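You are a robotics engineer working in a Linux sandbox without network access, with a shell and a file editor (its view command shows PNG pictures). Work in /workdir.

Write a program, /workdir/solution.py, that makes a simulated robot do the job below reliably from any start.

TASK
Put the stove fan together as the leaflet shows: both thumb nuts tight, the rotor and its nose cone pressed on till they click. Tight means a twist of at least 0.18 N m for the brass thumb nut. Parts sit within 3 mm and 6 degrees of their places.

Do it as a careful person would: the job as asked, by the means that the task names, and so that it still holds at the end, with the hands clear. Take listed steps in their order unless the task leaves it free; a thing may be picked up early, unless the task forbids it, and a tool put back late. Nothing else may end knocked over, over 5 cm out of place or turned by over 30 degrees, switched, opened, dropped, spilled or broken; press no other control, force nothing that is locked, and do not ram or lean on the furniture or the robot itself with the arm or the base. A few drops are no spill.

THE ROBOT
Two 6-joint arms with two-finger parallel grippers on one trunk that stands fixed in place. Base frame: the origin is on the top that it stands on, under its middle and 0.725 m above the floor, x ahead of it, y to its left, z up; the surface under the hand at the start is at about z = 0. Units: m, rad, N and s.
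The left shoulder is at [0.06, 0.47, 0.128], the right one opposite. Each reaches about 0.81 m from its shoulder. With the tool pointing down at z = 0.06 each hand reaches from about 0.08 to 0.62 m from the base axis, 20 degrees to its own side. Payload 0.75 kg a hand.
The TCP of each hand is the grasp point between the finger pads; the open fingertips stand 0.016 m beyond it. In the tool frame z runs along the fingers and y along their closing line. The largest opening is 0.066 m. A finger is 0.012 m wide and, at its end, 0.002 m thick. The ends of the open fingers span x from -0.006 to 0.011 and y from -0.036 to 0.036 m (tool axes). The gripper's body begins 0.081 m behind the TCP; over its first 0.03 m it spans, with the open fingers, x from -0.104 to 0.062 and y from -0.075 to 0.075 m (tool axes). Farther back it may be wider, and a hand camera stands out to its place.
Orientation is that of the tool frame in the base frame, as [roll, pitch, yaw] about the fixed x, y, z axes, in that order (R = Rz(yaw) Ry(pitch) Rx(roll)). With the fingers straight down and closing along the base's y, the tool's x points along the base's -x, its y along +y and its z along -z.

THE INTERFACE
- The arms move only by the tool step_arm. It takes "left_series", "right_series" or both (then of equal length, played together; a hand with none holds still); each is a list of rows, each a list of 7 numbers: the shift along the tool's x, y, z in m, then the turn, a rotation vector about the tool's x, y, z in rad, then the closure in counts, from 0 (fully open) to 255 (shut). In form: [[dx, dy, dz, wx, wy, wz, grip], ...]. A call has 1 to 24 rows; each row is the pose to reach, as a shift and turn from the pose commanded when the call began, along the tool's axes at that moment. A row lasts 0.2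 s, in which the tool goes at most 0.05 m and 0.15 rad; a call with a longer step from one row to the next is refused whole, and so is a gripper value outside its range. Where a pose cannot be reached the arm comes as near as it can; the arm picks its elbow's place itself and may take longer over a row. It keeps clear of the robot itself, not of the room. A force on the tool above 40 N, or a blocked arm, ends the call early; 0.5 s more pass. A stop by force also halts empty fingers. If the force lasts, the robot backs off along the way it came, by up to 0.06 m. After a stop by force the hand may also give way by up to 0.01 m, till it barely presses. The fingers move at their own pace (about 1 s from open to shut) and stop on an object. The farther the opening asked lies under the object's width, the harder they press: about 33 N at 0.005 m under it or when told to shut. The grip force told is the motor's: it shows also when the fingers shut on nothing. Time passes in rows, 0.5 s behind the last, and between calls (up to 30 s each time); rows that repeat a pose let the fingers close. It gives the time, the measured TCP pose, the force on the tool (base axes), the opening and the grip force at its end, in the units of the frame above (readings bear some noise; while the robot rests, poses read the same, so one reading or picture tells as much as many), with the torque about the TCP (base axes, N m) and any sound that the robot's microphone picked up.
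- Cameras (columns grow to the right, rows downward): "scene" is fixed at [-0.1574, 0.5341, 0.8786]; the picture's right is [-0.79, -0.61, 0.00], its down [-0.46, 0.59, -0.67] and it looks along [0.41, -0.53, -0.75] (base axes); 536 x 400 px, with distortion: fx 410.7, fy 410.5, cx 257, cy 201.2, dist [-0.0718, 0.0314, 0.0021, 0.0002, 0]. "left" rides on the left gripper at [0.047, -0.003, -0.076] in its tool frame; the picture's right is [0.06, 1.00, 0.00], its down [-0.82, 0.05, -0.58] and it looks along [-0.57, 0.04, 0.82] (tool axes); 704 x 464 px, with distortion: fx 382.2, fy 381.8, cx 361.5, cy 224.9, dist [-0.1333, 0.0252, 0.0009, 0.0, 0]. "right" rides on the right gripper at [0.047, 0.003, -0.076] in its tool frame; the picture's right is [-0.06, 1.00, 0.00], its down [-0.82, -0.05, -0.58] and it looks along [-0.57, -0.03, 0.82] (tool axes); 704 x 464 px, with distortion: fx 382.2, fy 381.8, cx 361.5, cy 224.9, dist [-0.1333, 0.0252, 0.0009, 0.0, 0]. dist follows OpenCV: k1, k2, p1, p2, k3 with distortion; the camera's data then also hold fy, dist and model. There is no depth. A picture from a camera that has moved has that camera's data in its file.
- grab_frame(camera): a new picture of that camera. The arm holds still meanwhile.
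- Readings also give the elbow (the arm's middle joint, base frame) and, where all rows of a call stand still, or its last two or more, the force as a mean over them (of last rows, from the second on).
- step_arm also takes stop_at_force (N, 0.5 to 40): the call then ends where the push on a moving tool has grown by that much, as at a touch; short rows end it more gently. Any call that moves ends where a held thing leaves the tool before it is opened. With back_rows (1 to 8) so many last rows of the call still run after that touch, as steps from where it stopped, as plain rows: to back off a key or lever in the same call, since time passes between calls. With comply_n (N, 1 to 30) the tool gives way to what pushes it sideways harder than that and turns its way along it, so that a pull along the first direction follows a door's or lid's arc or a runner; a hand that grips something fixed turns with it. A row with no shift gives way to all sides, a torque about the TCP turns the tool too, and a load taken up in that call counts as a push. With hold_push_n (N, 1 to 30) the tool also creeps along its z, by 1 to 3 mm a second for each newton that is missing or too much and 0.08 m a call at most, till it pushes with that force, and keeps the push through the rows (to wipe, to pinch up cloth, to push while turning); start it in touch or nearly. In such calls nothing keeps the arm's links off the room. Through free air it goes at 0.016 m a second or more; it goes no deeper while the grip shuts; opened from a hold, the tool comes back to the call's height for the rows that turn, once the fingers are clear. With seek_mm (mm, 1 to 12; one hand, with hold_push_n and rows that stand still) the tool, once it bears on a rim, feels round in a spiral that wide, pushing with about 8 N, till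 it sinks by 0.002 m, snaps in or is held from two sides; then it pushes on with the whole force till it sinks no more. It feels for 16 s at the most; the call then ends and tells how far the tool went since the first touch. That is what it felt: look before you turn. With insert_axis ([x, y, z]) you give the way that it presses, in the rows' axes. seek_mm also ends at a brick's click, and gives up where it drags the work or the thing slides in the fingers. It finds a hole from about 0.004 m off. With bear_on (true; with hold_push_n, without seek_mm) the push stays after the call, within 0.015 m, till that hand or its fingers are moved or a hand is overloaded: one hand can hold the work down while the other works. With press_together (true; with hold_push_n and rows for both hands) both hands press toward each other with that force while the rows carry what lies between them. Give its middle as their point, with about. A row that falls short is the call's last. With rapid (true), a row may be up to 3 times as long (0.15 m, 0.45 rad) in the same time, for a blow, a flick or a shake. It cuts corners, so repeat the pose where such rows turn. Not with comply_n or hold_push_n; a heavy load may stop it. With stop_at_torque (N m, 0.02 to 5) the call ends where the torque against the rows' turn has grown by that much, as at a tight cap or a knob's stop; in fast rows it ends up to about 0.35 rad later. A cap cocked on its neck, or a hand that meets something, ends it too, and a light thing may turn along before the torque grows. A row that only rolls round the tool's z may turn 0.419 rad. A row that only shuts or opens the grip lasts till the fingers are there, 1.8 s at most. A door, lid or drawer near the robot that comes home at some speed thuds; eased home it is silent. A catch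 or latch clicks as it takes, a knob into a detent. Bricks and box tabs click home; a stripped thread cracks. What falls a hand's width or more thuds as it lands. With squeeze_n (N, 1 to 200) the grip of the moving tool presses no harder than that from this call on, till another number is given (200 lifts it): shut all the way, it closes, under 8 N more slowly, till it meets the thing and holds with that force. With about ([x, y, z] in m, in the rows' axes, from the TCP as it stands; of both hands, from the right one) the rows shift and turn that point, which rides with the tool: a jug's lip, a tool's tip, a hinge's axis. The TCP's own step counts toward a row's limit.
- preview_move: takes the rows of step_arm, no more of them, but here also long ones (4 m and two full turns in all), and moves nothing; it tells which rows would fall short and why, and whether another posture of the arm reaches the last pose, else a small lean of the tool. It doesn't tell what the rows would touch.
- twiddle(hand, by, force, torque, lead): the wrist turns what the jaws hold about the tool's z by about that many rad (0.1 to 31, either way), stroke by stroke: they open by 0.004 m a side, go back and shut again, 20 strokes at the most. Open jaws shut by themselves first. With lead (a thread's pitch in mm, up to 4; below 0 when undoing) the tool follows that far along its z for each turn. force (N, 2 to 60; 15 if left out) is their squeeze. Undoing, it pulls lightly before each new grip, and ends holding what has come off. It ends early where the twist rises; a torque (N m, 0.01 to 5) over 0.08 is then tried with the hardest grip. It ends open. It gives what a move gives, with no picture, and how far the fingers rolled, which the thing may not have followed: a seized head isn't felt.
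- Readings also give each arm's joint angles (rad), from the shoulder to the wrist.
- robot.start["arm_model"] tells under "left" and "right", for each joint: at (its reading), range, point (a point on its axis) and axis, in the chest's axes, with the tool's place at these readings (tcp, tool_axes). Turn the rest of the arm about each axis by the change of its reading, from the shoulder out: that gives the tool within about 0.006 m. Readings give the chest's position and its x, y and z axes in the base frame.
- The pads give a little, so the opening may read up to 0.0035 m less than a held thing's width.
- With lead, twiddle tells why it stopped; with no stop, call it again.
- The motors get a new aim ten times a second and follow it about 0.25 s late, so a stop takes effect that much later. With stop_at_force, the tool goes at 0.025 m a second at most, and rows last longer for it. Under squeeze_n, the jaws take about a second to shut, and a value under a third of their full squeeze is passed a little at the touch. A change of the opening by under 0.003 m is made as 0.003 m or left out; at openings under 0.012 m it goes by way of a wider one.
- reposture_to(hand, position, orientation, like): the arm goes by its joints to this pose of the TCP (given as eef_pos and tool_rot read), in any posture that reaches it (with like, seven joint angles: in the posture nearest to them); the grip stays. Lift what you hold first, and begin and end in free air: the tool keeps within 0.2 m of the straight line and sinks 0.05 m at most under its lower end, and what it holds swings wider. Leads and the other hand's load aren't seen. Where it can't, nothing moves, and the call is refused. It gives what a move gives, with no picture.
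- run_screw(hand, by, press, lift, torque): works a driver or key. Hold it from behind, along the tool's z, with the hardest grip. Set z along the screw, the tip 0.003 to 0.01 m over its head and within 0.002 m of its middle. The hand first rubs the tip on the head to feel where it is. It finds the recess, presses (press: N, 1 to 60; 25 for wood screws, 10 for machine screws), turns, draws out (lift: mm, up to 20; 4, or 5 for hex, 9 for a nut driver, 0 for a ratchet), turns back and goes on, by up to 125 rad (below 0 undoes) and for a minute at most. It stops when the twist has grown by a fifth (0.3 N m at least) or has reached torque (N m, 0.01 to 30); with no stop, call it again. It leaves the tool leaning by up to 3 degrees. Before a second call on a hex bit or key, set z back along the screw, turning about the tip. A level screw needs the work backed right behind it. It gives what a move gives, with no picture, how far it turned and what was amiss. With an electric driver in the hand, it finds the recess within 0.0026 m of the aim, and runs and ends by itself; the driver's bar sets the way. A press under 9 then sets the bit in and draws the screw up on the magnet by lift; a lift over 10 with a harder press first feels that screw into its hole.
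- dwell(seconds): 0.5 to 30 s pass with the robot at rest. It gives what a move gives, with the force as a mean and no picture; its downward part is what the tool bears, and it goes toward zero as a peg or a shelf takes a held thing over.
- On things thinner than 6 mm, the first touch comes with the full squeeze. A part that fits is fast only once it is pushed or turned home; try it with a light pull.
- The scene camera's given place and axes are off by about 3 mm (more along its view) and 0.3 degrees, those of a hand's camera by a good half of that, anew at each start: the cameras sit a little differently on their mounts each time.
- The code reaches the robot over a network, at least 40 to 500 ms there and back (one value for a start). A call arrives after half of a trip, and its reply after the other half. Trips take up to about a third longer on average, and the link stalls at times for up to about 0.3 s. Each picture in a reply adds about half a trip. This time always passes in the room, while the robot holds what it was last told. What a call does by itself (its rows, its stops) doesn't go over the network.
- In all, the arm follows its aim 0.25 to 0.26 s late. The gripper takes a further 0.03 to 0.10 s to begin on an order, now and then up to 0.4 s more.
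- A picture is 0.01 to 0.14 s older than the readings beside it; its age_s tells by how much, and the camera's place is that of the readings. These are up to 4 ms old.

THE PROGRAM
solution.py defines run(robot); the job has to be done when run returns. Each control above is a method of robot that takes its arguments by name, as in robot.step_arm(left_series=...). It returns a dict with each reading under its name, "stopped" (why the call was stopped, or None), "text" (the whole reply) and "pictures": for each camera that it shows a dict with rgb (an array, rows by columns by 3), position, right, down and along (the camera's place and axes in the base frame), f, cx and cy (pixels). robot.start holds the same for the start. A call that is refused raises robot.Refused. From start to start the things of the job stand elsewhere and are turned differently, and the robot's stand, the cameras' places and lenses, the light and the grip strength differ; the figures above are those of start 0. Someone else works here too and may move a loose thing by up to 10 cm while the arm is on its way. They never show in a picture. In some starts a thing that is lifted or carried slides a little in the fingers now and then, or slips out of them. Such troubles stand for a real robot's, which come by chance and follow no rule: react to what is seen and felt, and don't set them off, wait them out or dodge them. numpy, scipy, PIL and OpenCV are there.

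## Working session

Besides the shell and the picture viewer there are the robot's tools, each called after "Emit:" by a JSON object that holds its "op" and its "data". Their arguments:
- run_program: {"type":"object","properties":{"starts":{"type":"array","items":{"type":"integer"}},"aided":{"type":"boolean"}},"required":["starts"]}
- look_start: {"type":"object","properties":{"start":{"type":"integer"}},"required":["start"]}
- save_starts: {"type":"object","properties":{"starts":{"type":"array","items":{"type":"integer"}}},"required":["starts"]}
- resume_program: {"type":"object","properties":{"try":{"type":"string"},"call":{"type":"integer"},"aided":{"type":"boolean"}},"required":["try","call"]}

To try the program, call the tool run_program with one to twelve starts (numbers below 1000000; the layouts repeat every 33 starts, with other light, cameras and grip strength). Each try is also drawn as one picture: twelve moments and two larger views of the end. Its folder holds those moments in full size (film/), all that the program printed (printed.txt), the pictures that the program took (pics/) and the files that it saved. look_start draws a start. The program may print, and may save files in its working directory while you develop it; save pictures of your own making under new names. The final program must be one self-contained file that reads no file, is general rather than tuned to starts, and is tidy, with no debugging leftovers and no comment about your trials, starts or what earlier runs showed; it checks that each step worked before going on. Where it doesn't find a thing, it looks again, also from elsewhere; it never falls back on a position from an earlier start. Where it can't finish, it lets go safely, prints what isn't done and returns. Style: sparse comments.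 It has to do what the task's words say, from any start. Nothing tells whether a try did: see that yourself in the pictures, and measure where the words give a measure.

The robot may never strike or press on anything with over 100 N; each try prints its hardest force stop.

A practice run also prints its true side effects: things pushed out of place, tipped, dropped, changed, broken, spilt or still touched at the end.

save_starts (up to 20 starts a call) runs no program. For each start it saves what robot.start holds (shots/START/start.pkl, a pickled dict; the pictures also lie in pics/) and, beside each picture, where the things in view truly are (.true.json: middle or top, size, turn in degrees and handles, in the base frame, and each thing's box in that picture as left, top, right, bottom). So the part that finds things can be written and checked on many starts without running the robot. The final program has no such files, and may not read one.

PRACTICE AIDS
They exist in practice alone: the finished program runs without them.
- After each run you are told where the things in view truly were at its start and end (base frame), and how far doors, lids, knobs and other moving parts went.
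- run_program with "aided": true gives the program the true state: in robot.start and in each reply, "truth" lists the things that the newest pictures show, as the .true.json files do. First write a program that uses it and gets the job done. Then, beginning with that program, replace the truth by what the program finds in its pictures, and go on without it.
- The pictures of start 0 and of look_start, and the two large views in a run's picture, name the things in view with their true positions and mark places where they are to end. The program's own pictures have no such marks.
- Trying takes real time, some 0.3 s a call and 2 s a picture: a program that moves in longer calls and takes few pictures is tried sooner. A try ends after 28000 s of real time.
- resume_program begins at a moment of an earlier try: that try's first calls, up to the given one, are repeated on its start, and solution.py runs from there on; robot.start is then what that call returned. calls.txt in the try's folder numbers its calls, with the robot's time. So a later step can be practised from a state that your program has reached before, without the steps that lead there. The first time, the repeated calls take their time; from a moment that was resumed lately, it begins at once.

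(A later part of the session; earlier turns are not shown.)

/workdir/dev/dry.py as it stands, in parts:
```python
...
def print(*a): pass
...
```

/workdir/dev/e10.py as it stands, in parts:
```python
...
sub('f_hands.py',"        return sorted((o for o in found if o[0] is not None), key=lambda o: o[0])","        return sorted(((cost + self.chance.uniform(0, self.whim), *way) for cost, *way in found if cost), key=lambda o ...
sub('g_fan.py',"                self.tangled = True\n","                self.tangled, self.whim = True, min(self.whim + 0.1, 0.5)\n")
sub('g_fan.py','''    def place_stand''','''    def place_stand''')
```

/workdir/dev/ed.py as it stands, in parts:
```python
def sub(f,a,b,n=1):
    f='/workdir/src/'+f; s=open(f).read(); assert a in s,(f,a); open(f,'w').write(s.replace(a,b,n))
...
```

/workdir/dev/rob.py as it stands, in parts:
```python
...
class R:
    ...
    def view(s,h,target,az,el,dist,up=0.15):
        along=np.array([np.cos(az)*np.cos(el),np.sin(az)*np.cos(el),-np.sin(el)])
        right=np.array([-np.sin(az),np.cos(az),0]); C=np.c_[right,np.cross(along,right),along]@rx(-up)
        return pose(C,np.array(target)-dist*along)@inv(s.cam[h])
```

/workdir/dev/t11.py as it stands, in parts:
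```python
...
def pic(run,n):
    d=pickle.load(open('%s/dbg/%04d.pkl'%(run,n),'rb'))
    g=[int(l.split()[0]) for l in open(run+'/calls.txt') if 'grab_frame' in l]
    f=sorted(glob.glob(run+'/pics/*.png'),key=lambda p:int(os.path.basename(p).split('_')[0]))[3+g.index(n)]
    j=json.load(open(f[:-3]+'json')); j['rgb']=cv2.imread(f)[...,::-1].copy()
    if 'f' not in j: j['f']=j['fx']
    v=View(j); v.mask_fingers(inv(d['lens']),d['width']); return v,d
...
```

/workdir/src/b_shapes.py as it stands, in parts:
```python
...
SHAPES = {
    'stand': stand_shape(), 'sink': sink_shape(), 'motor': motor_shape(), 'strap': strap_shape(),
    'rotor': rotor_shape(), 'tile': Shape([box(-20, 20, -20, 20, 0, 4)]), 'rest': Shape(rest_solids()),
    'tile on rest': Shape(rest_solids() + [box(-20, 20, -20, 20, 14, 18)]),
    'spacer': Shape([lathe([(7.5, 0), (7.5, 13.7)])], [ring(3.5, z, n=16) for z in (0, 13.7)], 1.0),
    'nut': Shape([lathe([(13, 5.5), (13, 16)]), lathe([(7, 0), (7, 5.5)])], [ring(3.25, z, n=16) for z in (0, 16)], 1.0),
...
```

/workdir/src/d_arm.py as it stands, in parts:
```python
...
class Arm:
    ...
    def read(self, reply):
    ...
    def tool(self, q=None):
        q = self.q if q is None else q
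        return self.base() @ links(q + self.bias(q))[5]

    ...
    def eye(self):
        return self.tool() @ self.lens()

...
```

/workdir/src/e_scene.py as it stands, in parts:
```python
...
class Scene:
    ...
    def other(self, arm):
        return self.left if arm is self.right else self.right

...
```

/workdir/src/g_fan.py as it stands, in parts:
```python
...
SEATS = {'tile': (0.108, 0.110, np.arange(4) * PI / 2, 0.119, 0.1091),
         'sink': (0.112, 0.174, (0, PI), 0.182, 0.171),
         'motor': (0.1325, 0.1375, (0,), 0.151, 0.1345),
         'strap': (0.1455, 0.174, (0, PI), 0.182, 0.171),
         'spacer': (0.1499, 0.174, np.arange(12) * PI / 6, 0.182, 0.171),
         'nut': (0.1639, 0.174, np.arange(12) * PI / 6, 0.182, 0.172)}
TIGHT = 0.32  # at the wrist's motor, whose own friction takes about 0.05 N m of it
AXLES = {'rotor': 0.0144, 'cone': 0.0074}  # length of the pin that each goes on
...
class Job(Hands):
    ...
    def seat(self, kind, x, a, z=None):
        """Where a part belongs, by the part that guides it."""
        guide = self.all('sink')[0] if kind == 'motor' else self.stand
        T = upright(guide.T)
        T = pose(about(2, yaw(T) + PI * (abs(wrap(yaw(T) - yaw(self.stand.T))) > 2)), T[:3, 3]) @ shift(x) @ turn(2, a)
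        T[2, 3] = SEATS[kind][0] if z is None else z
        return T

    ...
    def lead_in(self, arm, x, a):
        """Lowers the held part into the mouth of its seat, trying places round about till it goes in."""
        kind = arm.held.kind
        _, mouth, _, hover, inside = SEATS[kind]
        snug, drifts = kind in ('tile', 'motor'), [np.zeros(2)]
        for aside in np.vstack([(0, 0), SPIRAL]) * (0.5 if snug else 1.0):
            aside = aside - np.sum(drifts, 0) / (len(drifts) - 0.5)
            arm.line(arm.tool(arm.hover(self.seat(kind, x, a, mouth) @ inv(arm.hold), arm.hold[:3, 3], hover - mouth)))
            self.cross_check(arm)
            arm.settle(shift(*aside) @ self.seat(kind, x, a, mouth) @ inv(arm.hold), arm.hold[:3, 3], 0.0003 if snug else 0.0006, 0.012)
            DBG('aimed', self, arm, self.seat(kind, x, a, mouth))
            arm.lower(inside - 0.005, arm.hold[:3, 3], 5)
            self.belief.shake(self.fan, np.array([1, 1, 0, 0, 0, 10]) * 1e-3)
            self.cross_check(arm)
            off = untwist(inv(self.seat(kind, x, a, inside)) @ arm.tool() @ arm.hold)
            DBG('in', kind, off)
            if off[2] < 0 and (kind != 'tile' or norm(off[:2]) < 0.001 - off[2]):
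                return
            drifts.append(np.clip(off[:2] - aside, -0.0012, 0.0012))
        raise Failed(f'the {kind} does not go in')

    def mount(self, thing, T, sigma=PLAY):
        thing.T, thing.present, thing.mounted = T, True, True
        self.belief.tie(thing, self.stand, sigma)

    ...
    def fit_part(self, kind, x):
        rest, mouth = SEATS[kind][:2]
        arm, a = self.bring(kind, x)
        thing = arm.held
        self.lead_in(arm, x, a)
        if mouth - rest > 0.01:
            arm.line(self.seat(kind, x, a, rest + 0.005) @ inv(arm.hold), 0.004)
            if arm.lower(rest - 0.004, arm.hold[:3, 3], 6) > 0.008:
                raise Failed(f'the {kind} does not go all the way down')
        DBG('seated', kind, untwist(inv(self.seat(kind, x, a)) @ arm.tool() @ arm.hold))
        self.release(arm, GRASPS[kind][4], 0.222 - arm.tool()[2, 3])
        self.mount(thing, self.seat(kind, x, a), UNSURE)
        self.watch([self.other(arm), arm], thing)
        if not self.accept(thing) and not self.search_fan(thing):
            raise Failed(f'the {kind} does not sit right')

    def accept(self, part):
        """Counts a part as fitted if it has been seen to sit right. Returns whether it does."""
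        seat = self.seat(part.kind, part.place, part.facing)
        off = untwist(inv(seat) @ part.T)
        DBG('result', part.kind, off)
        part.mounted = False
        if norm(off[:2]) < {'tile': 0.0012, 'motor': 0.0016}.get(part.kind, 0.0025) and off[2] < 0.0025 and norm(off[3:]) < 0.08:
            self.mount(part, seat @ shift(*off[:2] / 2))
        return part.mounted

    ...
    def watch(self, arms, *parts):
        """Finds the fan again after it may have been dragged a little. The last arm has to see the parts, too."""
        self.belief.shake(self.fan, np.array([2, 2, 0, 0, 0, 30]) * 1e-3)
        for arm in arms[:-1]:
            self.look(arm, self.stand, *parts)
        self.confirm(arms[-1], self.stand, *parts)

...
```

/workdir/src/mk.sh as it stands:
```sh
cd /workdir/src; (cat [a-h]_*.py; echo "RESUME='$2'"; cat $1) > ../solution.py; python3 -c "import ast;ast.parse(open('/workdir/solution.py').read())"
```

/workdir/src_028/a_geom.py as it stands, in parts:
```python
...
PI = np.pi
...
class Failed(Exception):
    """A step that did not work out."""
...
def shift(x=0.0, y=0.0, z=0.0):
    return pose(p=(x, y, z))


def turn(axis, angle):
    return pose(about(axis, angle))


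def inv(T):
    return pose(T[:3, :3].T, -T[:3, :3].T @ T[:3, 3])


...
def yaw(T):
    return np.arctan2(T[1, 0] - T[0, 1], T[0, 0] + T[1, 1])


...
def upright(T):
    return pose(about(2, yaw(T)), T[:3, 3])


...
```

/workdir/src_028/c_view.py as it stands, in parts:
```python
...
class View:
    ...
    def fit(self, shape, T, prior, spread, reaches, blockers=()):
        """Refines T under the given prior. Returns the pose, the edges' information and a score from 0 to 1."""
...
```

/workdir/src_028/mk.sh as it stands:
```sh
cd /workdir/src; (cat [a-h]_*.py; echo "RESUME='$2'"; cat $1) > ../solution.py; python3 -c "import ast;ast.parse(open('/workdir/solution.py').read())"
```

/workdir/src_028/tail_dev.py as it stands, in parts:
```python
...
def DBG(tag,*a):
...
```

View /workdir/view/m1.png

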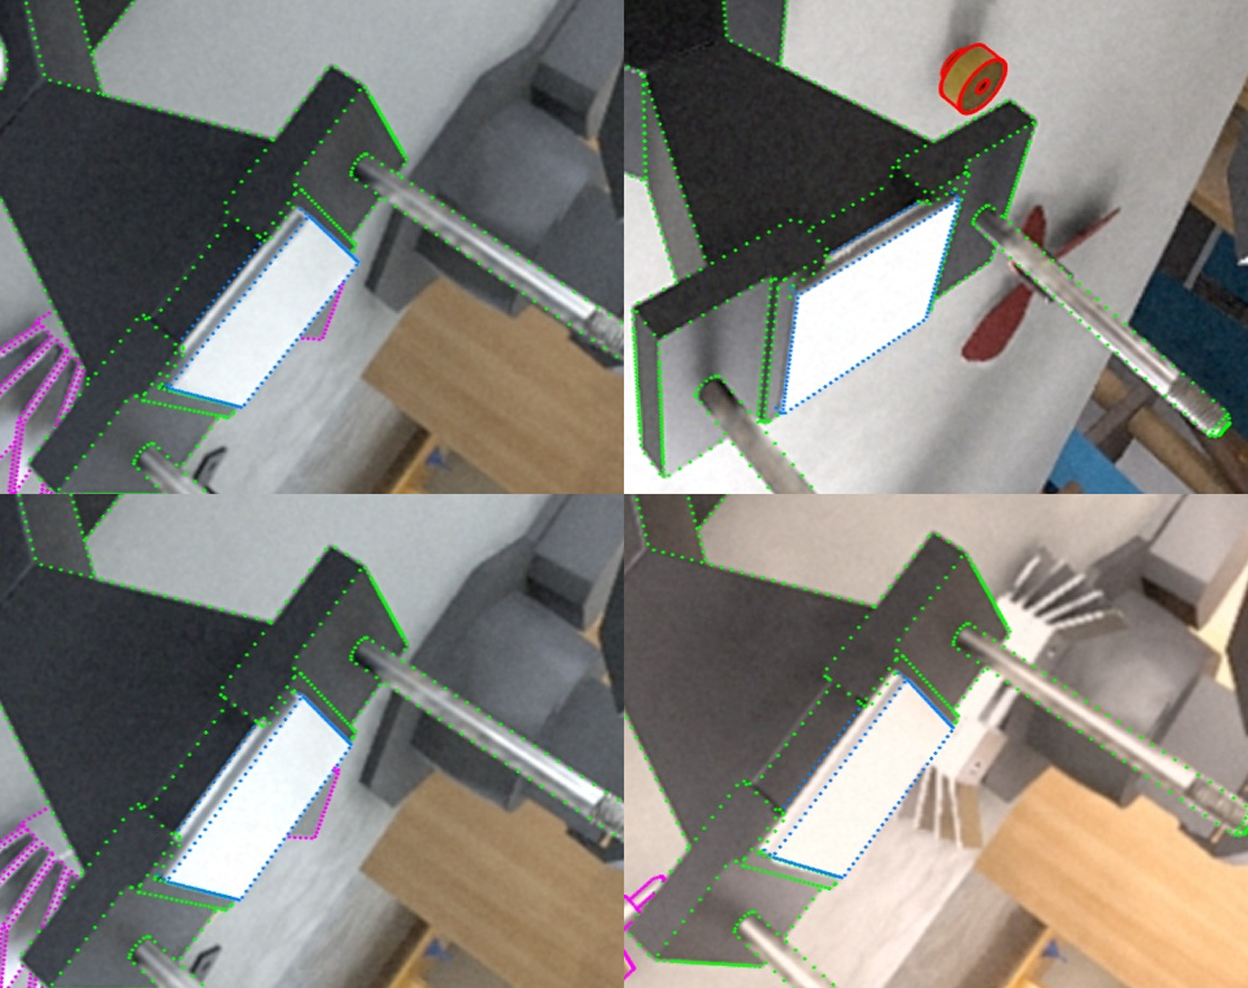

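```bash
cd /workdir/dev; export OMP_NUM_THREADS=1 OPENBLAS_NUM_THREADS=1; cat ed.py; cat > t13.py <<'E'
__name__='x'; exec(open('/workdir/dev/t11.py').read())
for kind,half in (('tile',0.02),('motor',0.013)):
  for run in sorted(glob.glob('/workdir/runs/028*')+glob.glob('/workdir/runs/03[1-9]*')):
    for l in open(run+'/log.txt'):
        m=re.match(r' (\d+) (result) %s \[(.*)\]'%kind,l)
        if not m or m[1]=='317': continue
        n=int(m[1])
        v,d=pic(run,n-1); th={t[0]:t[1] for t in d['things']}; G=upright(th['sink' if kind=='motor' else 'stand'])
        if abs(yaw(G))>2: G=G@turn(2,PI)
        G[2,3]=SEATS[kind][0]; rim=SEATS[kind][1]-SEATS[kind][0]
        T=inv(d['eye'])@G; bl=[(SHAPES[a],inv(d['eye'])@th[a]) for a in ('stand','sink')]
        lies=[T]+[T@turn(2,a)@shift(0,half-rim/2.5)@turn(0,-rim/2/half)@shift(0,-half) for a in np.arange(4)*PI/2]
        s=[v.fit(SHAPES[kind],L,L,np.diag([0.6,0.6,0.15,5,5,10])**2*1e-6,(6,4,3,2,2),bl)[2] for L in lies]
        print(kind,run[-10:],n,'%.2f %+.2f'%(s[0],s[0]-max(s[1:])),end=' | ')
E
python3 t13.py
```

```text
def sub(f,a,b,n=1):
    f='/workdir/src/'+f; s=open(f).read(); assert a in s,(f,a); open(f,'w').write(s.replace(a,b,n))
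def cut(f,a,b,new):
    f='/workdir/src/'+f; s=open(f).read(); i=s.index(a); j=s.index(b,i+1) if b else len(s); open(f,'w').write(s[:i]+new+s[j:])
tile 028_start1 203 0.81 +0.12 | tile 28_start10 273 0.77 +0.06 | tile 28_start11 173 0.77 +0.17 | tile 028_start3 172 0.62 +0.03 | tile 028_start3 301 0.93 +0.27 | tile 028_start7 116 0.65 -0.16 | tile 028_start8 189 0.76 +0.08 | tile 031_start1 170 0.75 +0.07 | tile 31_start11 201 0.77 +0.12 | tile 031_start7 143 0.79 +0.13 | tile 031_start8 199 0.76 +0.08 | motor 028_start1 334 0.67 +0.24 | motor 28_start10 399 0.70 +0.14 | motor 28_start11 291 0.71 +0.16 | motor 028_start3 409 0.72 +0.15 | motor 028_start7 216 0.73 +0.17 | motor 028_start8 286 0.75 +0.20 | motor 031_start1 301 0.43 -0.38 | motor 031_start1 414 0.86 +0.38 | motor 31_start11 362 0.73 +0.17 | motor 031_start7 248 0.72 +0.16 | motor 031_start8 320 0.72 +0.14 | 
```

```bash
cd /workdir/dev; cat > e11.py <<'E'
from ed import sub,cut
sub('g_fan.py',"TIGHT = 0.32","POCKETS = {'tile': 0.02, 'motor': 0.013}  # half the length of each\nTIGHT = 0.32")
sub('g_fan.py',"""        snug, drifts = kind in ('tile', 'motor'), [np.zeros(2)]
""","""        snug, drifts = kind in POCKETS, [np.zeros(2)]
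        middle = 0.0005 * arm.tool()[:2, 0] * (kind == 'motor')  # a held motor seems to lie nearer the camera than it does
""")
sub('g_fan.py',"aside = aside - np.sum(drifts, 0)","aside = middle + aside - np.sum(drifts, 0)")
sub('g_fan.py',"""        self.watch([self.other(arm), arm], thing)
        if not""","""        if kind in POCKETS and self.cocked(self.other(arm), thing):
            raise Failed(f'the {kind} is cocked in its pocket')
        self.watch([self.other(arm), arm], thing)
        if not""")
sub('g_fan.py',"""    def accept(self, part):""",'''    def cocked(self, witness, part):
        """Whether a picture from the side shows the part with one edge on the rim of its pocket."""
        self.watch([witness])
        half, rim = POCKETS[part.kind], np.ptp(SEATS[part.kind][:2])
        flat = inv(witness.eye()) @ self.seat(part.kind, 0, part.facing)
        lies = [flat] + [flat @ turn(2, a) @ shift(0, half - 0.4 * rim) @ turn(0, -rim / 2 / half) @ shift(0, -half) @ turn(2, -a)
                         for a in np.arange(4) * PI / 2]
        spread, blockers = np.diag([0.6, 0.6, 0.15, 5, 5, 10]) ** 2 * 1e-6, self.blockers(witness, part.shape, flat, [part])
        scores = [self.view.fit(part.shape, T, T, spread, (6, 4, 3, 2, 2), blockers)[2] for T in lies]
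        DBG('lies', np.array(scores) / 10)
        if max(scores) > scores[0] + 0.02:
            self.mount(part, witness.eye() @ lies[np.argmax(scores)])
            part.mounted = False
        return not part.mounted

    def accept(self, part):''')
E
python3 e11.py; sed -i 's|@shift(0,-half) for a|@shift(0,-half)@turn(2,-a) for a|' t13.py; OMP_NUM_THREADS=1 python3 t13.py; cd ../src; sh mk.sh tail_dev.py; cd ../runs; grep -e ' tight ' -e 'clicked' -e pressed 031_*/log.txt | cut -c5-120
```

```text
tile 028_start1 203 0.81 +0.12 | tile 28_start10 273 0.77 +0.06 | tile 28_start11 173 0.77 +0.17 | tile 028_start3 172 0.62 +0.03 | tile 028_start3 301 0.93 +0.27 | tile 028_start7 116 0.65 -0.16 | tile 028_start8 189 0.76 +0.08 | tile 031_start1 170 0.75 +0.07 | tile 31_start11 201 0.77 +0.12 | tile 031_start7 143 0.79 +0.13 | tile 031_start8 199 0.76 +0.08 | motor 028_start1 334 0.67 +0.22 | motor 28_start10 399 0.70 +0.16 | motor 28_start11 291 0.71 +0.15 | motor 028_start3 409 0.72 +0.16 | motor 028_start7 216 0.73 +0.22 | motor 028_start8 286 0.75 +0.19 | motor 031_start1 301 0.43 -0.29 | motor 031_start1 414 0.86 +0.38 | motor 31_start11 362 0.73 +0.16 | motor 031_start7 248 0.72 +0.19 | motor 031_start8 320 0.72 +0.18 | start1/log.txt: 903 tight False 0.6 [194.7  -1.5] -10.3
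start1/log.txt: 936 tight False -0.3 [194.5  -1.7] -9.6
start1/log.txt: 956 tight True -0.6 [193.9  -1.3] -13.7
start1/log.txt: 999 tight False 0.3 [194.   -2.4] -25.3
start1/log.txt: 1039 tight True -0.2 [194.   -2.8] -31.3
start1/log.txt: 1071 tight True -0.3 [194.3  -3.3] -33.2
start1/log.txt: 1154 clicked True -0.4
start1/log.txt: 1159 pressed [-0.7 -0.4 -0.7]
start1/log.txt: 1217 clicked True 2.6
start1/log.txt: 1222 pressed [0.3 0.1 2.1]
start11/log.txt: 934 tight False 0.5 [188.2 -10.8] -60.4
start11/log.txt: 966 tight False -0.4 [188.1 -11.3] -56.5
start11/log.txt: 986 tight True -0.7 [187.7 -11.2] -52.2
start11/log.txt: 1027 tight False 0.4 [187.9 -11.4] -62.1
start11/log.txt: 1073 tight True -0.1 [188.1 -11.4] -75.1
start11/log.txt: 1112 tight True -0.4 [187.7 -11.2] -84.3
start11/log.txt: 1180 clicked True -1.3
start11/log.txt: 1185 pressed [-1.1 -0.5 -0.5]
start11/log.txt: 1246 clicked True 0.3
start11/log.txt: 1251 pressed [0.2 0.1 2.4]
start7/log.txt: 698 tight False 0.8 [190.3  -5.1] -55.1
start7/log.txt: 732 tight False -0.1 [190.  -5.] -57.4
start7/log.txt: 754 tight True -0.2 [189.7  -4.7] -67.4
start7/log.txt: 797 tight False 0.6 [190.2  -4.4] -67.9
start7/log.txt: 844 tight True 0.3 [190.5  -4.2] -74.5
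start7/log.txt: 875 tight True -0.1 [190.7  -5.1] -69.3
start7/log.txt: 955 clicked True -3.0
start7/log.txt: 960 pressed [-0.9 -0.4 -1.1]
start7/log.txt: 1023 clicked True 2.3
start7/log.txt: 1028 pressed [0.3 0.  1.6]
start8/log.txt: 781 tight False 0.5 [185.1  -8.3] -11.1
start8/log.txt: 806 tight True 0.0 [184.7  -8.2] -19.3
start8/log.txt: 847 tight False 0.7 [185.1  -8.4] -18.7
start8/log.txt: 891 tight True 0.2 [185.4  -7.6] -21.6
start8/log.txt: 916 tight True 0.2 [185.6  -7.8] -23.3
start8/log.txt: 986 clicked True -1.8
start8/log.txt: 991 pressed [-0.6 -0.5 -1. ]
start8/log.txt: 1056 clicked True 0.6
start8/log.txt: 1061 pressed [ 0.3 -0.   1.1]
```

Emit:
{"op": "run_program", "data": {"starts": [14,16,24,25,28,13,19,21]}}

```text
start 14: the program ran to its end; ended at 1885 s after 1176 calls; force stops 0; side effects: none; picture: runs/032_start14/film.png
truly, at the start (base frame, m): stove fan stand middle [0.31, -0.069, 0.087], turned 171.0 degrees; thermoelectric tile middle [0.218, 0.24, 0.016], turned -90.0 degrees; finned heat sink middle [0.116, 0.025, 0.028], turned 87.0 degrees; fan motor middle [0.346, 0.166, 0.014], turned -53.0 degrees; motor strap middle [0.336, 0.259, 0.009], turned -132.0 degrees; steel spacer middle [0.18, 0.017, 0.007], turned 150.0 degrees; brass thumb nut middle [0.281, -0.44, 0.008], turned 177.0 degrees; brass thumb nut middle [0.321, -0.344, 0.008], turned -129.0 degrees; three-vaned rotor middle [0.362, -0.23, 0.016], turned -86.0 degrees; nose cone middle [0.262, -0.381, 0.01], turned -59.0 degrees; leaflet middle [0.535, 0.126, 0.118], turned -90.0 degrees; tile rest middle [0.218, 0.24, 0.007], turned -90.0 degrees
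truly, at the end (base frame, m): stove fan stand middle [0.192, -0.025, 0.087], turned -3.0 degrees; thermoelectric tile middle [0.192, -0.025, 0.11], turned -93.0 degrees; finned heat sink middle [0.192, -0.025, 0.14], turned 176.0 degrees; fan motor middle [0.191, -0.038, 0.147], turned -4.0 degrees; motor strap middle [0.192, -0.025, 0.155], turned 176.0 degrees; steel spacer middle [0.156, -0.023, 0.157], turned -28.0 degrees; steel spacer middle [0.228, -0.028, 0.157], turned 85.0 degrees; brass thumb nut middle [0.228, -0.027, 0.172], turned -106.0 degrees; brass thumb nut middle [0.156, -0.023, 0.172], turned -123.0 degrees; three-vaned rotor middle [0.18, -0.067, 0.137], turned 177.0 degrees; nose cone middle [0.187, -0.087, 0.146], turned 177.0 degrees; fountain cover middle [0.245, -0.67, 0.013], turned -90.0 degrees; tile rest middle [0.218, 0.241, 0.007], turned -90.0 degrees
END [] [('rotor', True), ('cone', True)]

start 16: the program ran to its end; ended at 1968 s after 1112 calls; force stops 0; side effects: none; picture: runs/032_start16/film.png
truly, at the start (base frame, m): stove fan stand middle [0.221, 0.008, 0.087], turned -89.0 degrees; thermoelectric tile middle [0.315, 0.281, 0.016], turned -116.0 degrees; finned heat sink middle [0.165, 0.178, 0.028], turned -57.0 degrees; fan motor middle [0.278, 0.151, 0.014], turned -87.0 degrees; motor strap middle [0.178, 0.349, 0.009], turned -148.0 degrees; steel spacer middle [0.105, 0.033, 0.007], turned -176.0 degrees; steel spacer middle [0.151, 0.027, 0.007], turned -77.0 degrees; brass thumb nut middle [0.334, -0.316, 0.008], turned 7.0 degrees; brass thumb nut middle [0.312, -0.073, 0.008], turned -18.0 degrees; three-vaned rotor middle [0.091, -0.186, 0.016], turned 36.0 degrees; nose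 cone middle [0.197, -0.35, 0.01], turned -34.0 degrees; tile rest middle [0.315, 0.281, 0.007], turned -116.0 degrees; leaflet middle [0.514, 0.066, 0.118], turned -92.0 degrees
truly, at the end (base frame, m): stove fan stand middle [0.192, -0.014, 0.087], turned -6.0 degrees; thermoelectric tile middle [0.192, -0.015, 0.11], turned -96.0 degrees; finned heat sink middle [0.192, -0.015, 0.14], turned -6.0 degrees; fan motor middle [0.19, -0.029, 0.147], turned -6.0 degrees; motor strap middle [0.192, -0.015, 0.155], turned 174.0 degrees; steel spacer middle [0.228, -0.019, 0.157], turned -121.0 degrees; steel spacer middle [0.156, -0.011, 0.157], turned -146.0 degrees; brass thumb nut middle [0.228, -0.018, 0.172], turned -3.0 degrees; brass thumb nut middle [0.156, -0.011, 0.172], turned -47.0 degrees; three-vaned rotor middle [0.178, -0.057, 0.137], turned 175.0 degrees; fountain cover middle [0.195, -0.62, 0.013], turned -90.0 degrees; tile rest middle [0.315, 0.28, 0.007], turned -116.0 degrees; new fountain filter middle [0.01, -0.7, 0.014], turned -90.0 degrees
END [] [('rotor', True), ('cone', True)]

start 24: the program ran to its end; ended at 1753 s after 1009 calls; force stops 0; side effects: none; picture: runs/032_start24/film.png
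truly, at the start (base frame, m): stove fan stand middle [0.179, -0.041, 0.087], turned -78.0 degrees; thermoelectric tile middle [0.176, 0.265, 0.016], turned -70.0 degrees; finned heat sink middle [0.094, 0.1, 0.028], turned -18.0 degrees; fan motor middle [0.346, 0.075, 0.014], turned -81.0 degrees; motor strap middle [0.355, 0.187, 0.009], turned -90.0 degrees; steel spacer middle [0.371, -0.069, 0.007], turned 4.0 degrees; brass thumb nut middle [0.326, -0.345, 0.008], turned -112.0 degrees; brass thumb nut middle [0.429, -0.077, 0.008], turned -16.0 degrees; three-vaned rotor middle [0.308, -0.241, 0.016], turned -175.0 degrees; nose cone middle [0.176, -0.326, 0.01], turned -97.0 degrees; leaflet middle [0.563, 0.188, 0.118], turned -92.0 degrees; tile rest middle [0.176, 0.265, 0.007], turned -70.0 degrees; fountain cover middle [0.245, -0.62, 0.013], turned -90.0 degrees
truly, at the end (base frame, m): stove fan stand middle [0.192, -0.018, 0.087], turned -7.0 degrees; thermoelectric tile middle [0.192, -0.018, 0.11], turned -97.0 degrees; finned heat sink middle [0.193, -0.019, 0.14], turned -7.0 degrees; fan motor middle [0.191, -0.032, 0.147], turned -7.0 degrees; motor strap middle [0.193, -0.018, 0.155], turned 173.0 degrees; steel spacer middle [0.229, -0.022, 0.157], turned -2.0 degrees; steel spacer middle [0.157, -0.014, 0.157], turned -137.0 degrees; brass thumb nut middle [0.157, -0.014, 0.172], turned -145.0 degrees; brass thumb nut middle [0.228, -0.022, 0.172], turned -63.0 degrees; three-vaned rotor middle [0.183, -0.061, 0.158], turned -7.0 degrees; nose cone middle [0.185, -0.081, 0.146], turned 180.0 degrees; fountain cover middle [0.245, -0.62, 0.013], turned -90.0 degrees; tile rest middle [0.176, 0.265, 0.007], turned -70.0 degrees
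END [] [('rotor', True), ('cone', True)]

start 25: the program ran to its end; ended at 1839 s after 1126 calls; force stops 0; side effects: none; picture: runs/032_start25/film.png
truly, at the start (base frame, m): stove fan stand middle [0.31, -0.083, 0.087], turned -142.0 degrees; thermoelectric tile middle [0.248, 0.329, 0.016], turned -89.0 degrees; finned heat sink middle [0.229, 0.077, 0.028], turned 7.0 degrees; fan motor middle [0.394, 0.215, 0.014], turned -93.0 degrees; motor strap middle [0.36, 0.327, 0.009], turned 50.0 degrees; steel spacer middle [0.286, 0.145, 0.007], turned -4.0 degrees; steel spacer middle [0.251, -0.414, 0.007], turned -118.0 degrees; brass thumb nut middle [0.318, -0.343, 0.008], turned -167.0 degrees; brass thumb nut middle [0.082, -0.264, 0.008], turned -125.0 degrees; three-vaned rotor middle [0.48, -0.265, 0.016], turned -93.0 degrees; nose cone middle [0.198, -0.461, 0.01], turned -40.0 degrees; tile rest middle [0.248, 0.329, 0.007], turned -89.0 degrees; fountain cover middle [0.245, -0.62, 0.013], turned -90.0 degrees; leaflet middle [0.581, 0.195, 0.118], turned -89.0 degrees
truly, at the end (base frame, m): stove fan stand middle [0.193, -0.014, 0.087], turned -3.0 degrees; thermoelectric tile middle [0.193, -0.014, 0.11], turned -93.0 degrees; finned heat sink middle [0.192, -0.015, 0.14], turned -3.0 degrees; fan motor middle [0.191, -0.028, 0.147], turned -3.0 degrees; motor strap middle [0.192, -0.014, 0.155], turned -3.0 degrees; steel spacer middle [0.229, -0.016, 0.157], turned 65.0 degrees; steel spacer middle [0.157, -0.012, 0.157], turned -118.0 degrees; brass thumb nut middle [0.229, -0.016, 0.172], turned 97.0 degrees; brass thumb nut middle [0.157, -0.012, 0.172], turned 57.0 degrees; three-vaned rotor middle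 [0.181, -0.057, 0.137], turned 178.0 degrees; nose cone middle [0.188, -0.077, 0.146], turned 177.0 degrees; tile rest middle [0.248, 0.33, 0.007], turned -89.0 degrees; fountain cover middle [0.245, -0.62, 0.013], turned -90.0 degrees; new fountain filter middle [0.06, -0.7, 0.014], turned -90.0 degrees
Trouble while finding the stand: the cone is nowhere to be seen
END [] [('rotor', True), ('cone', True)]

start 28: the program ran to its end; ended at 2217 s after 1165 calls; force stops 0; side effects: none; picture: runs/032_start28/film.png
truly, at the start (base frame, m): stove fan stand middle [0.226, 0.022, 0.087], turned 163.0 degrees; thermoelectric tile middle [0.181, 0.378, 0.016], turned -99.0 degrees; finned heat sink middle [0.12, 0.197, 0.028], turned -104.0 degrees; fan motor middle [0.297, 0.238, 0.014], turned -119.0 degrees; motor strap middle [0.358, 0.045, 0.009], turned -154.0 degrees; steel spacer middle [0.116, 0.034, 0.007], turned 178.0 degrees; steel spacer middle [0.335, -0.196, 0.007], turned -146.0 degrees; brass thumb nut middle [0.35, -0.25, 0.008], turned 113.0 degrees; brass thumb nut middle [0.35, -0.084, 0.008], turned -83.0 degrees; three-vaned rotor middle [0.22, -0.146, 0.016], turned -22.0 degrees; nose cone middle [0.287, -0.392, 0.01], turned -129.0 degrees; leaflet middle [0.565, 0.203, 0.118], turned -89.0 degrees; tile rest middle [0.181, 0.378, 0.007], turned -99.0 degrees
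truly, at the end (base frame, m): stove fan stand middle [0.183, -0.015, 0.087], turned -6.0 degrees; thermoelectric tile middle [0.183, -0.015, 0.11], turned -97.0 degrees; finned heat sink middle [0.182, -0.016, 0.14], turned -7.0 degrees; fan motor middle [0.181, -0.03, 0.147], turned -5.0 degrees; motor strap middle [0.182, -0.016, 0.155], turned 174.0 degrees; steel spacer middle [0.218, -0.02, 0.157], turned 172.0 degrees; steel spacer middle [0.147, -0.012, 0.157], turned 87.0 degrees; brass thumb nut middle [0.218, -0.019, 0.172], turned 94.0 degrees; brass thumb nut middle [0.147, -0.011, 0.172], turned 71.0 degrees; three-vaned rotor middle [0.191, -0.06, 0.143], turned 170.0 degrees; nose cone middle [0.177, -0.079, 0.146], turned -8.0 degrees; fountain cover middle [0.245, -0.57, 0.013], turned -90.0 degrees; tile rest middle [0.181, 0.378, 0.007], turned -99.0 degrees; leaflet middle [0.389, -0.82, 0.096], turned -90.0 degrees
END [] [('rotor', True), ('cone', True)]

start 13: the program ran to its end; ended at 2183 s after 1397 calls; force stops 0; side effects: none; picture: runs/032_start13/film.png
truly, at the start (base frame, m): stove fan stand middle [0.262, -0.015, 0.087], turned -139.0 degrees; thermoelectric tile middle [0.378, 0.282, 0.016], turned -117.0 degrees; finned heat sink middle [0.206, 0.215, 0.028], turned -3.0 degrees; fan motor middle [0.251, 0.121, 0.014], turned -58.0 degrees; motor strap middle [0.226, 0.398, 0.009], turned -125.0 degrees; steel spacer middle [0.44, -0.115, 0.007], turned 39.0 degrees; steel spacer middle [0.407, -0.304, 0.007], turned 100.0 degrees; brass thumb nut middle [0.572, -0.185, 0.008], turned 175.0 degrees; brass thumb nut middle [0.45, -0.286, 0.008], turned 144.0 degrees; three-vaned rotor middle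 [0.248, -0.256, 0.016], turned 81.0 degrees; nose cone middle [0.29, -0.425, 0.01], turned -111.0 degrees; leaflet middle [0.572, 0.164, 0.118], turned -87.0 degrees; tile rest middle [0.378, 0.282, 0.007], turned -117.0 degrees
truly, at the end (base frame, m): stove fan stand middle [0.188, -0.01, 0.087], turned -7.0 degrees; thermoelectric tile middle [0.188, -0.011, 0.11], turned -97.0 degrees; finned heat sink middle [0.188, -0.011, 0.14], turned -6.0 degrees; fan motor middle [0.186, -0.024, 0.147], turned -7.0 degrees; motor strap middle [0.188, -0.01, 0.155], turned 174.0 degrees; steel spacer middle [0.224, -0.015, 0.157], turned -29.0 degrees; steel spacer middle [0.153, -0.007, 0.157], turned 60.0 degrees; brass thumb nut middle [0.152, -0.006, 0.172], turned 54.0 degrees; brass thumb nut middle [0.224, -0.014, 0.172], turned 171.0 degrees; three-vaned rotor middle [0.178, -0.053, 0.158], turned -7.0 degrees; nose cone middle [0.181, -0.073, 0.146], turned 176.0 degrees; fountain cover middle [0.245, -0.62, 0.013], turned -90.0 degrees; tile rest middle [0.378, 0.281, 0.007], turned -117.0 degrees
Trouble while fitting the sink: the sink is not where it was
Trouble while running a thumb nut down: the nut slipped out of the fingers
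Trouble while running a thumb nut down: the nut slipped out of the fingers
END [] [('rotor', True), ('cone', True)]

start 19: the program ran to its end; ended at 1912 s after 1252 calls; force stops 0; side effects: none; picture: runs/032_start19/film.png
truly, at the start (base frame, m): stove fan stand middle [0.325, -0.058, 0.087], turned -69.0 degrees; thermoelectric tile middle [0.321, 0.297, 0.016], turned -71.0 degrees; finned heat sink middle [0.202, 0.14, 0.028], turned -43.0 degrees; fan motor middle [0.361, 0.177, 0.014], turned -77.0 degrees; motor strap middle [0.384, 0.071, 0.009], turned -31.0 degrees; steel spacer middle [0.536, -0.176, 0.007], turned 25.0 degrees; steel spacer middle [0.19, 0.028, 0.007], turned -17.0 degrees; brass thumb nut middle [0.247, -0.16, 0.008], turned -86.0 degrees; brass thumb nut middle [0.188, -0.329, 0.008], turned 129.0 degrees; three-vaned rotor middle [0.375, -0.24, 0.016], turned -108.0 degrees; nose cone middle [0.49, -0.072, 0.01], turned -164.0 degrees; tile rest middle [0.321, 0.297, 0.007], turned -71.0 degrees; leaflet middle [0.573, 0.184, 0.118], turned -88.0 degrees
truly, at the end (base frame, m): stove fan stand middle [0.195, -0.015, 0.087], turned -5.0 degrees; thermoelectric tile middle [0.196, -0.016, 0.11], turned -95.0 degrees; finned heat sink middle [0.195, -0.016, 0.14], turned -5.0 degrees; fan motor middle [0.194, -0.029, 0.147], turned -5.0 degrees; motor strap middle [0.195, -0.016, 0.155], turned 175.0 degrees; steel spacer middle [0.16, -0.013, 0.157], turned -12.0 degrees; steel spacer middle [0.231, -0.019, 0.157], turned -74.0 degrees; brass thumb nut middle [0.231, -0.019, 0.172], turned -100.0 degrees; brass thumb nut middle [0.159, -0.012, 0.172], turned 163.0 degrees; three-vaned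 rotor middle [0.203, -0.06, 0.142], turned 171.0 degrees; fountain cover middle [0.245, -0.62, 0.013], turned -90.0 degrees; tile rest middle [0.32, 0.298, 0.007], turned -71.0 degrees
Trouble while pressing the rotor on: the rotor slipped out of the fingers
Trouble while pressing the cone on: the cone is not where it was
END [] [('rotor', True), ('cone', True)]

start 21: the program ran to its end; ended at 2096 s after 1189 calls; force stops 0; side effects: none; picture: runs/032_start21/film.png
truly, at the start (base frame, m): stove fan stand middle [0.366, 0.031, 0.087], turned -83.0 degrees; thermoelectric tile middle [0.279, 0.312, 0.016], turned -98.0 degrees; finned heat sink middle [0.136, 0.159, 0.028], turned -9.0 degrees; fan motor middle [0.362, 0.24, 0.014], turned -88.0 degrees; motor strap middle [0.358, 0.32, 0.009], turned -97.0 degrees; steel spacer middle [0.406, 0.331, 0.007], turned -134.0 degrees; steel spacer middle [0.412, 0.158, 0.007], turned -113.0 degrees; brass thumb nut middle [0.217, -0.011, 0.008], turned -67.0 degrees; brass thumb nut middle [0.439, -0.104, 0.008], turned 146.0 degrees; three-vaned rotor middle [0.197, -0.153, 0.016], turned 26.0 degrees; nose cone middle [0.31, -0.285, 0.01], turned 102.0 degrees; tile rest middle [0.279, 0.312, 0.007], turned -98.0 degrees; leaflet middle [0.563, 0.188, 0.118], turned -88.0 degrees
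truly, at the end (base frame, m): stove fan stand middle [0.187, -0.017, 0.087], turned -5.0 degrees; thermoelectric tile middle [0.187, -0.016, 0.11], turned -95.0 degrees; finned heat sink middle [0.187, -0.018, 0.14], turned -5.0 degrees; fan motor middle [0.186, -0.031, 0.147], turned -5.0 degrees; motor strap middle [0.187, -0.017, 0.155], turned 175.0 degrees; steel spacer middle [0.223, -0.02, 0.157], turned -139.0 degrees; steel spacer middle [0.152, -0.014, 0.157], turned -118.0 degrees; brass thumb nut middle [0.151, -0.014, 0.172], turned -174.0 degrees; brass thumb nut middle [0.223, -0.02, 0.172], turned 73.0 degrees; three-vaned rotor middle [0.196, -0.061, 0.143], turned 170.0 degrees; nose cone middle [0.181, -0.08, 0.146], turned -4.0 degrees; fountain cover middle [0.245, -0.57, 0.013], turned -90.0 degrees; tile rest middle [0.279, 0.311, 0.007], turned -98.0 degrees; leaflet middle [0.389, -0.82, 0.096], turned -90.0 degrees
Trouble while setting up the stand: the nut is not where it was
END [] [('rotor', True), ('cone', True)]
```

```bash
cd /workdir/runs; for s in 13 19; do grep -v -e settle -e cand 032_start$s/log.txt | grep -B7 -A1 'slipped' | cut -c1-190; done; grep -e '=====' -e examined -e ' move ' -e 'stand up' 032_start13/log.txt | sed -n 11,34p | cut -c1-100
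```

```text
523 look right nut 0.88 nut 0.91
   526 lower 5.9 0.0
   527 lower -1.2 -0.5
 528 grip nut 23.1 [-1.2 -1.9 -1.3  5.9 -7.  -2.6]
529 hold nut 0.92 [-0.8 -0.1 -0.3  2.7 -4.5  0. ] w 23.1
   [532] heard: thud
   [532] stopped in row 8 (right hand): the held thing left the tool; the commanded pose is now the measured one
Trouble while running a thumb nut down: the nut slipped out of the fingers
   at finish:638 < send:656 < follow:664 < glide:668 < travel:1251 < bring:1699 Lost
--
690 look right nut 0.90
692 look right nut 0.91
   694 lower 7.5 0.0
   695 lower -1.7 -3.4
 696 grip nut 23.0 [-0.1 -0.1 -1.7 -1.4 -4.6  1.4]
697 hold nut 0.89 [-0.   0.1 -0.4  0.6 -2.   0.1] w 23.0
   [698] stopped in row 9 (right hand): the held thing left the tool; the commanded pose is now the measured one
Trouble while running a thumb nut down: the nut slipped out of the fingers
   at finish:638 < send:656 < follow:664 < line:675 < pick:1358 < bring:1696 Lost
937 look right stand 0.83 rotor 0.79
939 look right stand 0.78 rotor 0.78
   941 lower 6.7 0.0
   942 lower 0.0 0.3
 943 grip rotor 22.8 [ 0.2  0.6  0.  -2.9  2.4  3.9]
944 hold rotor 0.73 [-1.  -0.2  0.1 -1.4  0.8  8.1] w 22.8
   [949] stopped in row 13 (right hand): the held thing left the tool; the commanded pose is now the measured one
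Trouble while pressing the rotor on: the rotor slipped out of the fingers
   at finish:638 < send:656 < follow:664 < glide:668 < travel:1251 < press_on:2025 Lost
===== fitting the spacer call 457
===== running a thumb nut down call 507
===== getting the hands clear call 532
===== finding the nut call 537
 606 examined nut on its side nut on its side
===== standing the nut up call 606
 606 move nut on its side right (0,) [ 472.5 -288.4] [ 460. -300.]
 631 stand up nut on its side right [ 458.1 -301. ] [ 460. -300.]
 674 examined nut on its side nut
===== running a thumb nut down call 674
===== getting the hands clear call 698
===== finding the nut call 704
 774 examined nut nut
===== running a thumb nut down call 774
===== running a thumb nut down call 899
===== tightening a thumb nut call 1030
===== tightening a thumb nut call 1128
===== tightening a thumb nut call 1218
===== pressing the rotor on call 1247
===== pressing the cone on call 1320
```

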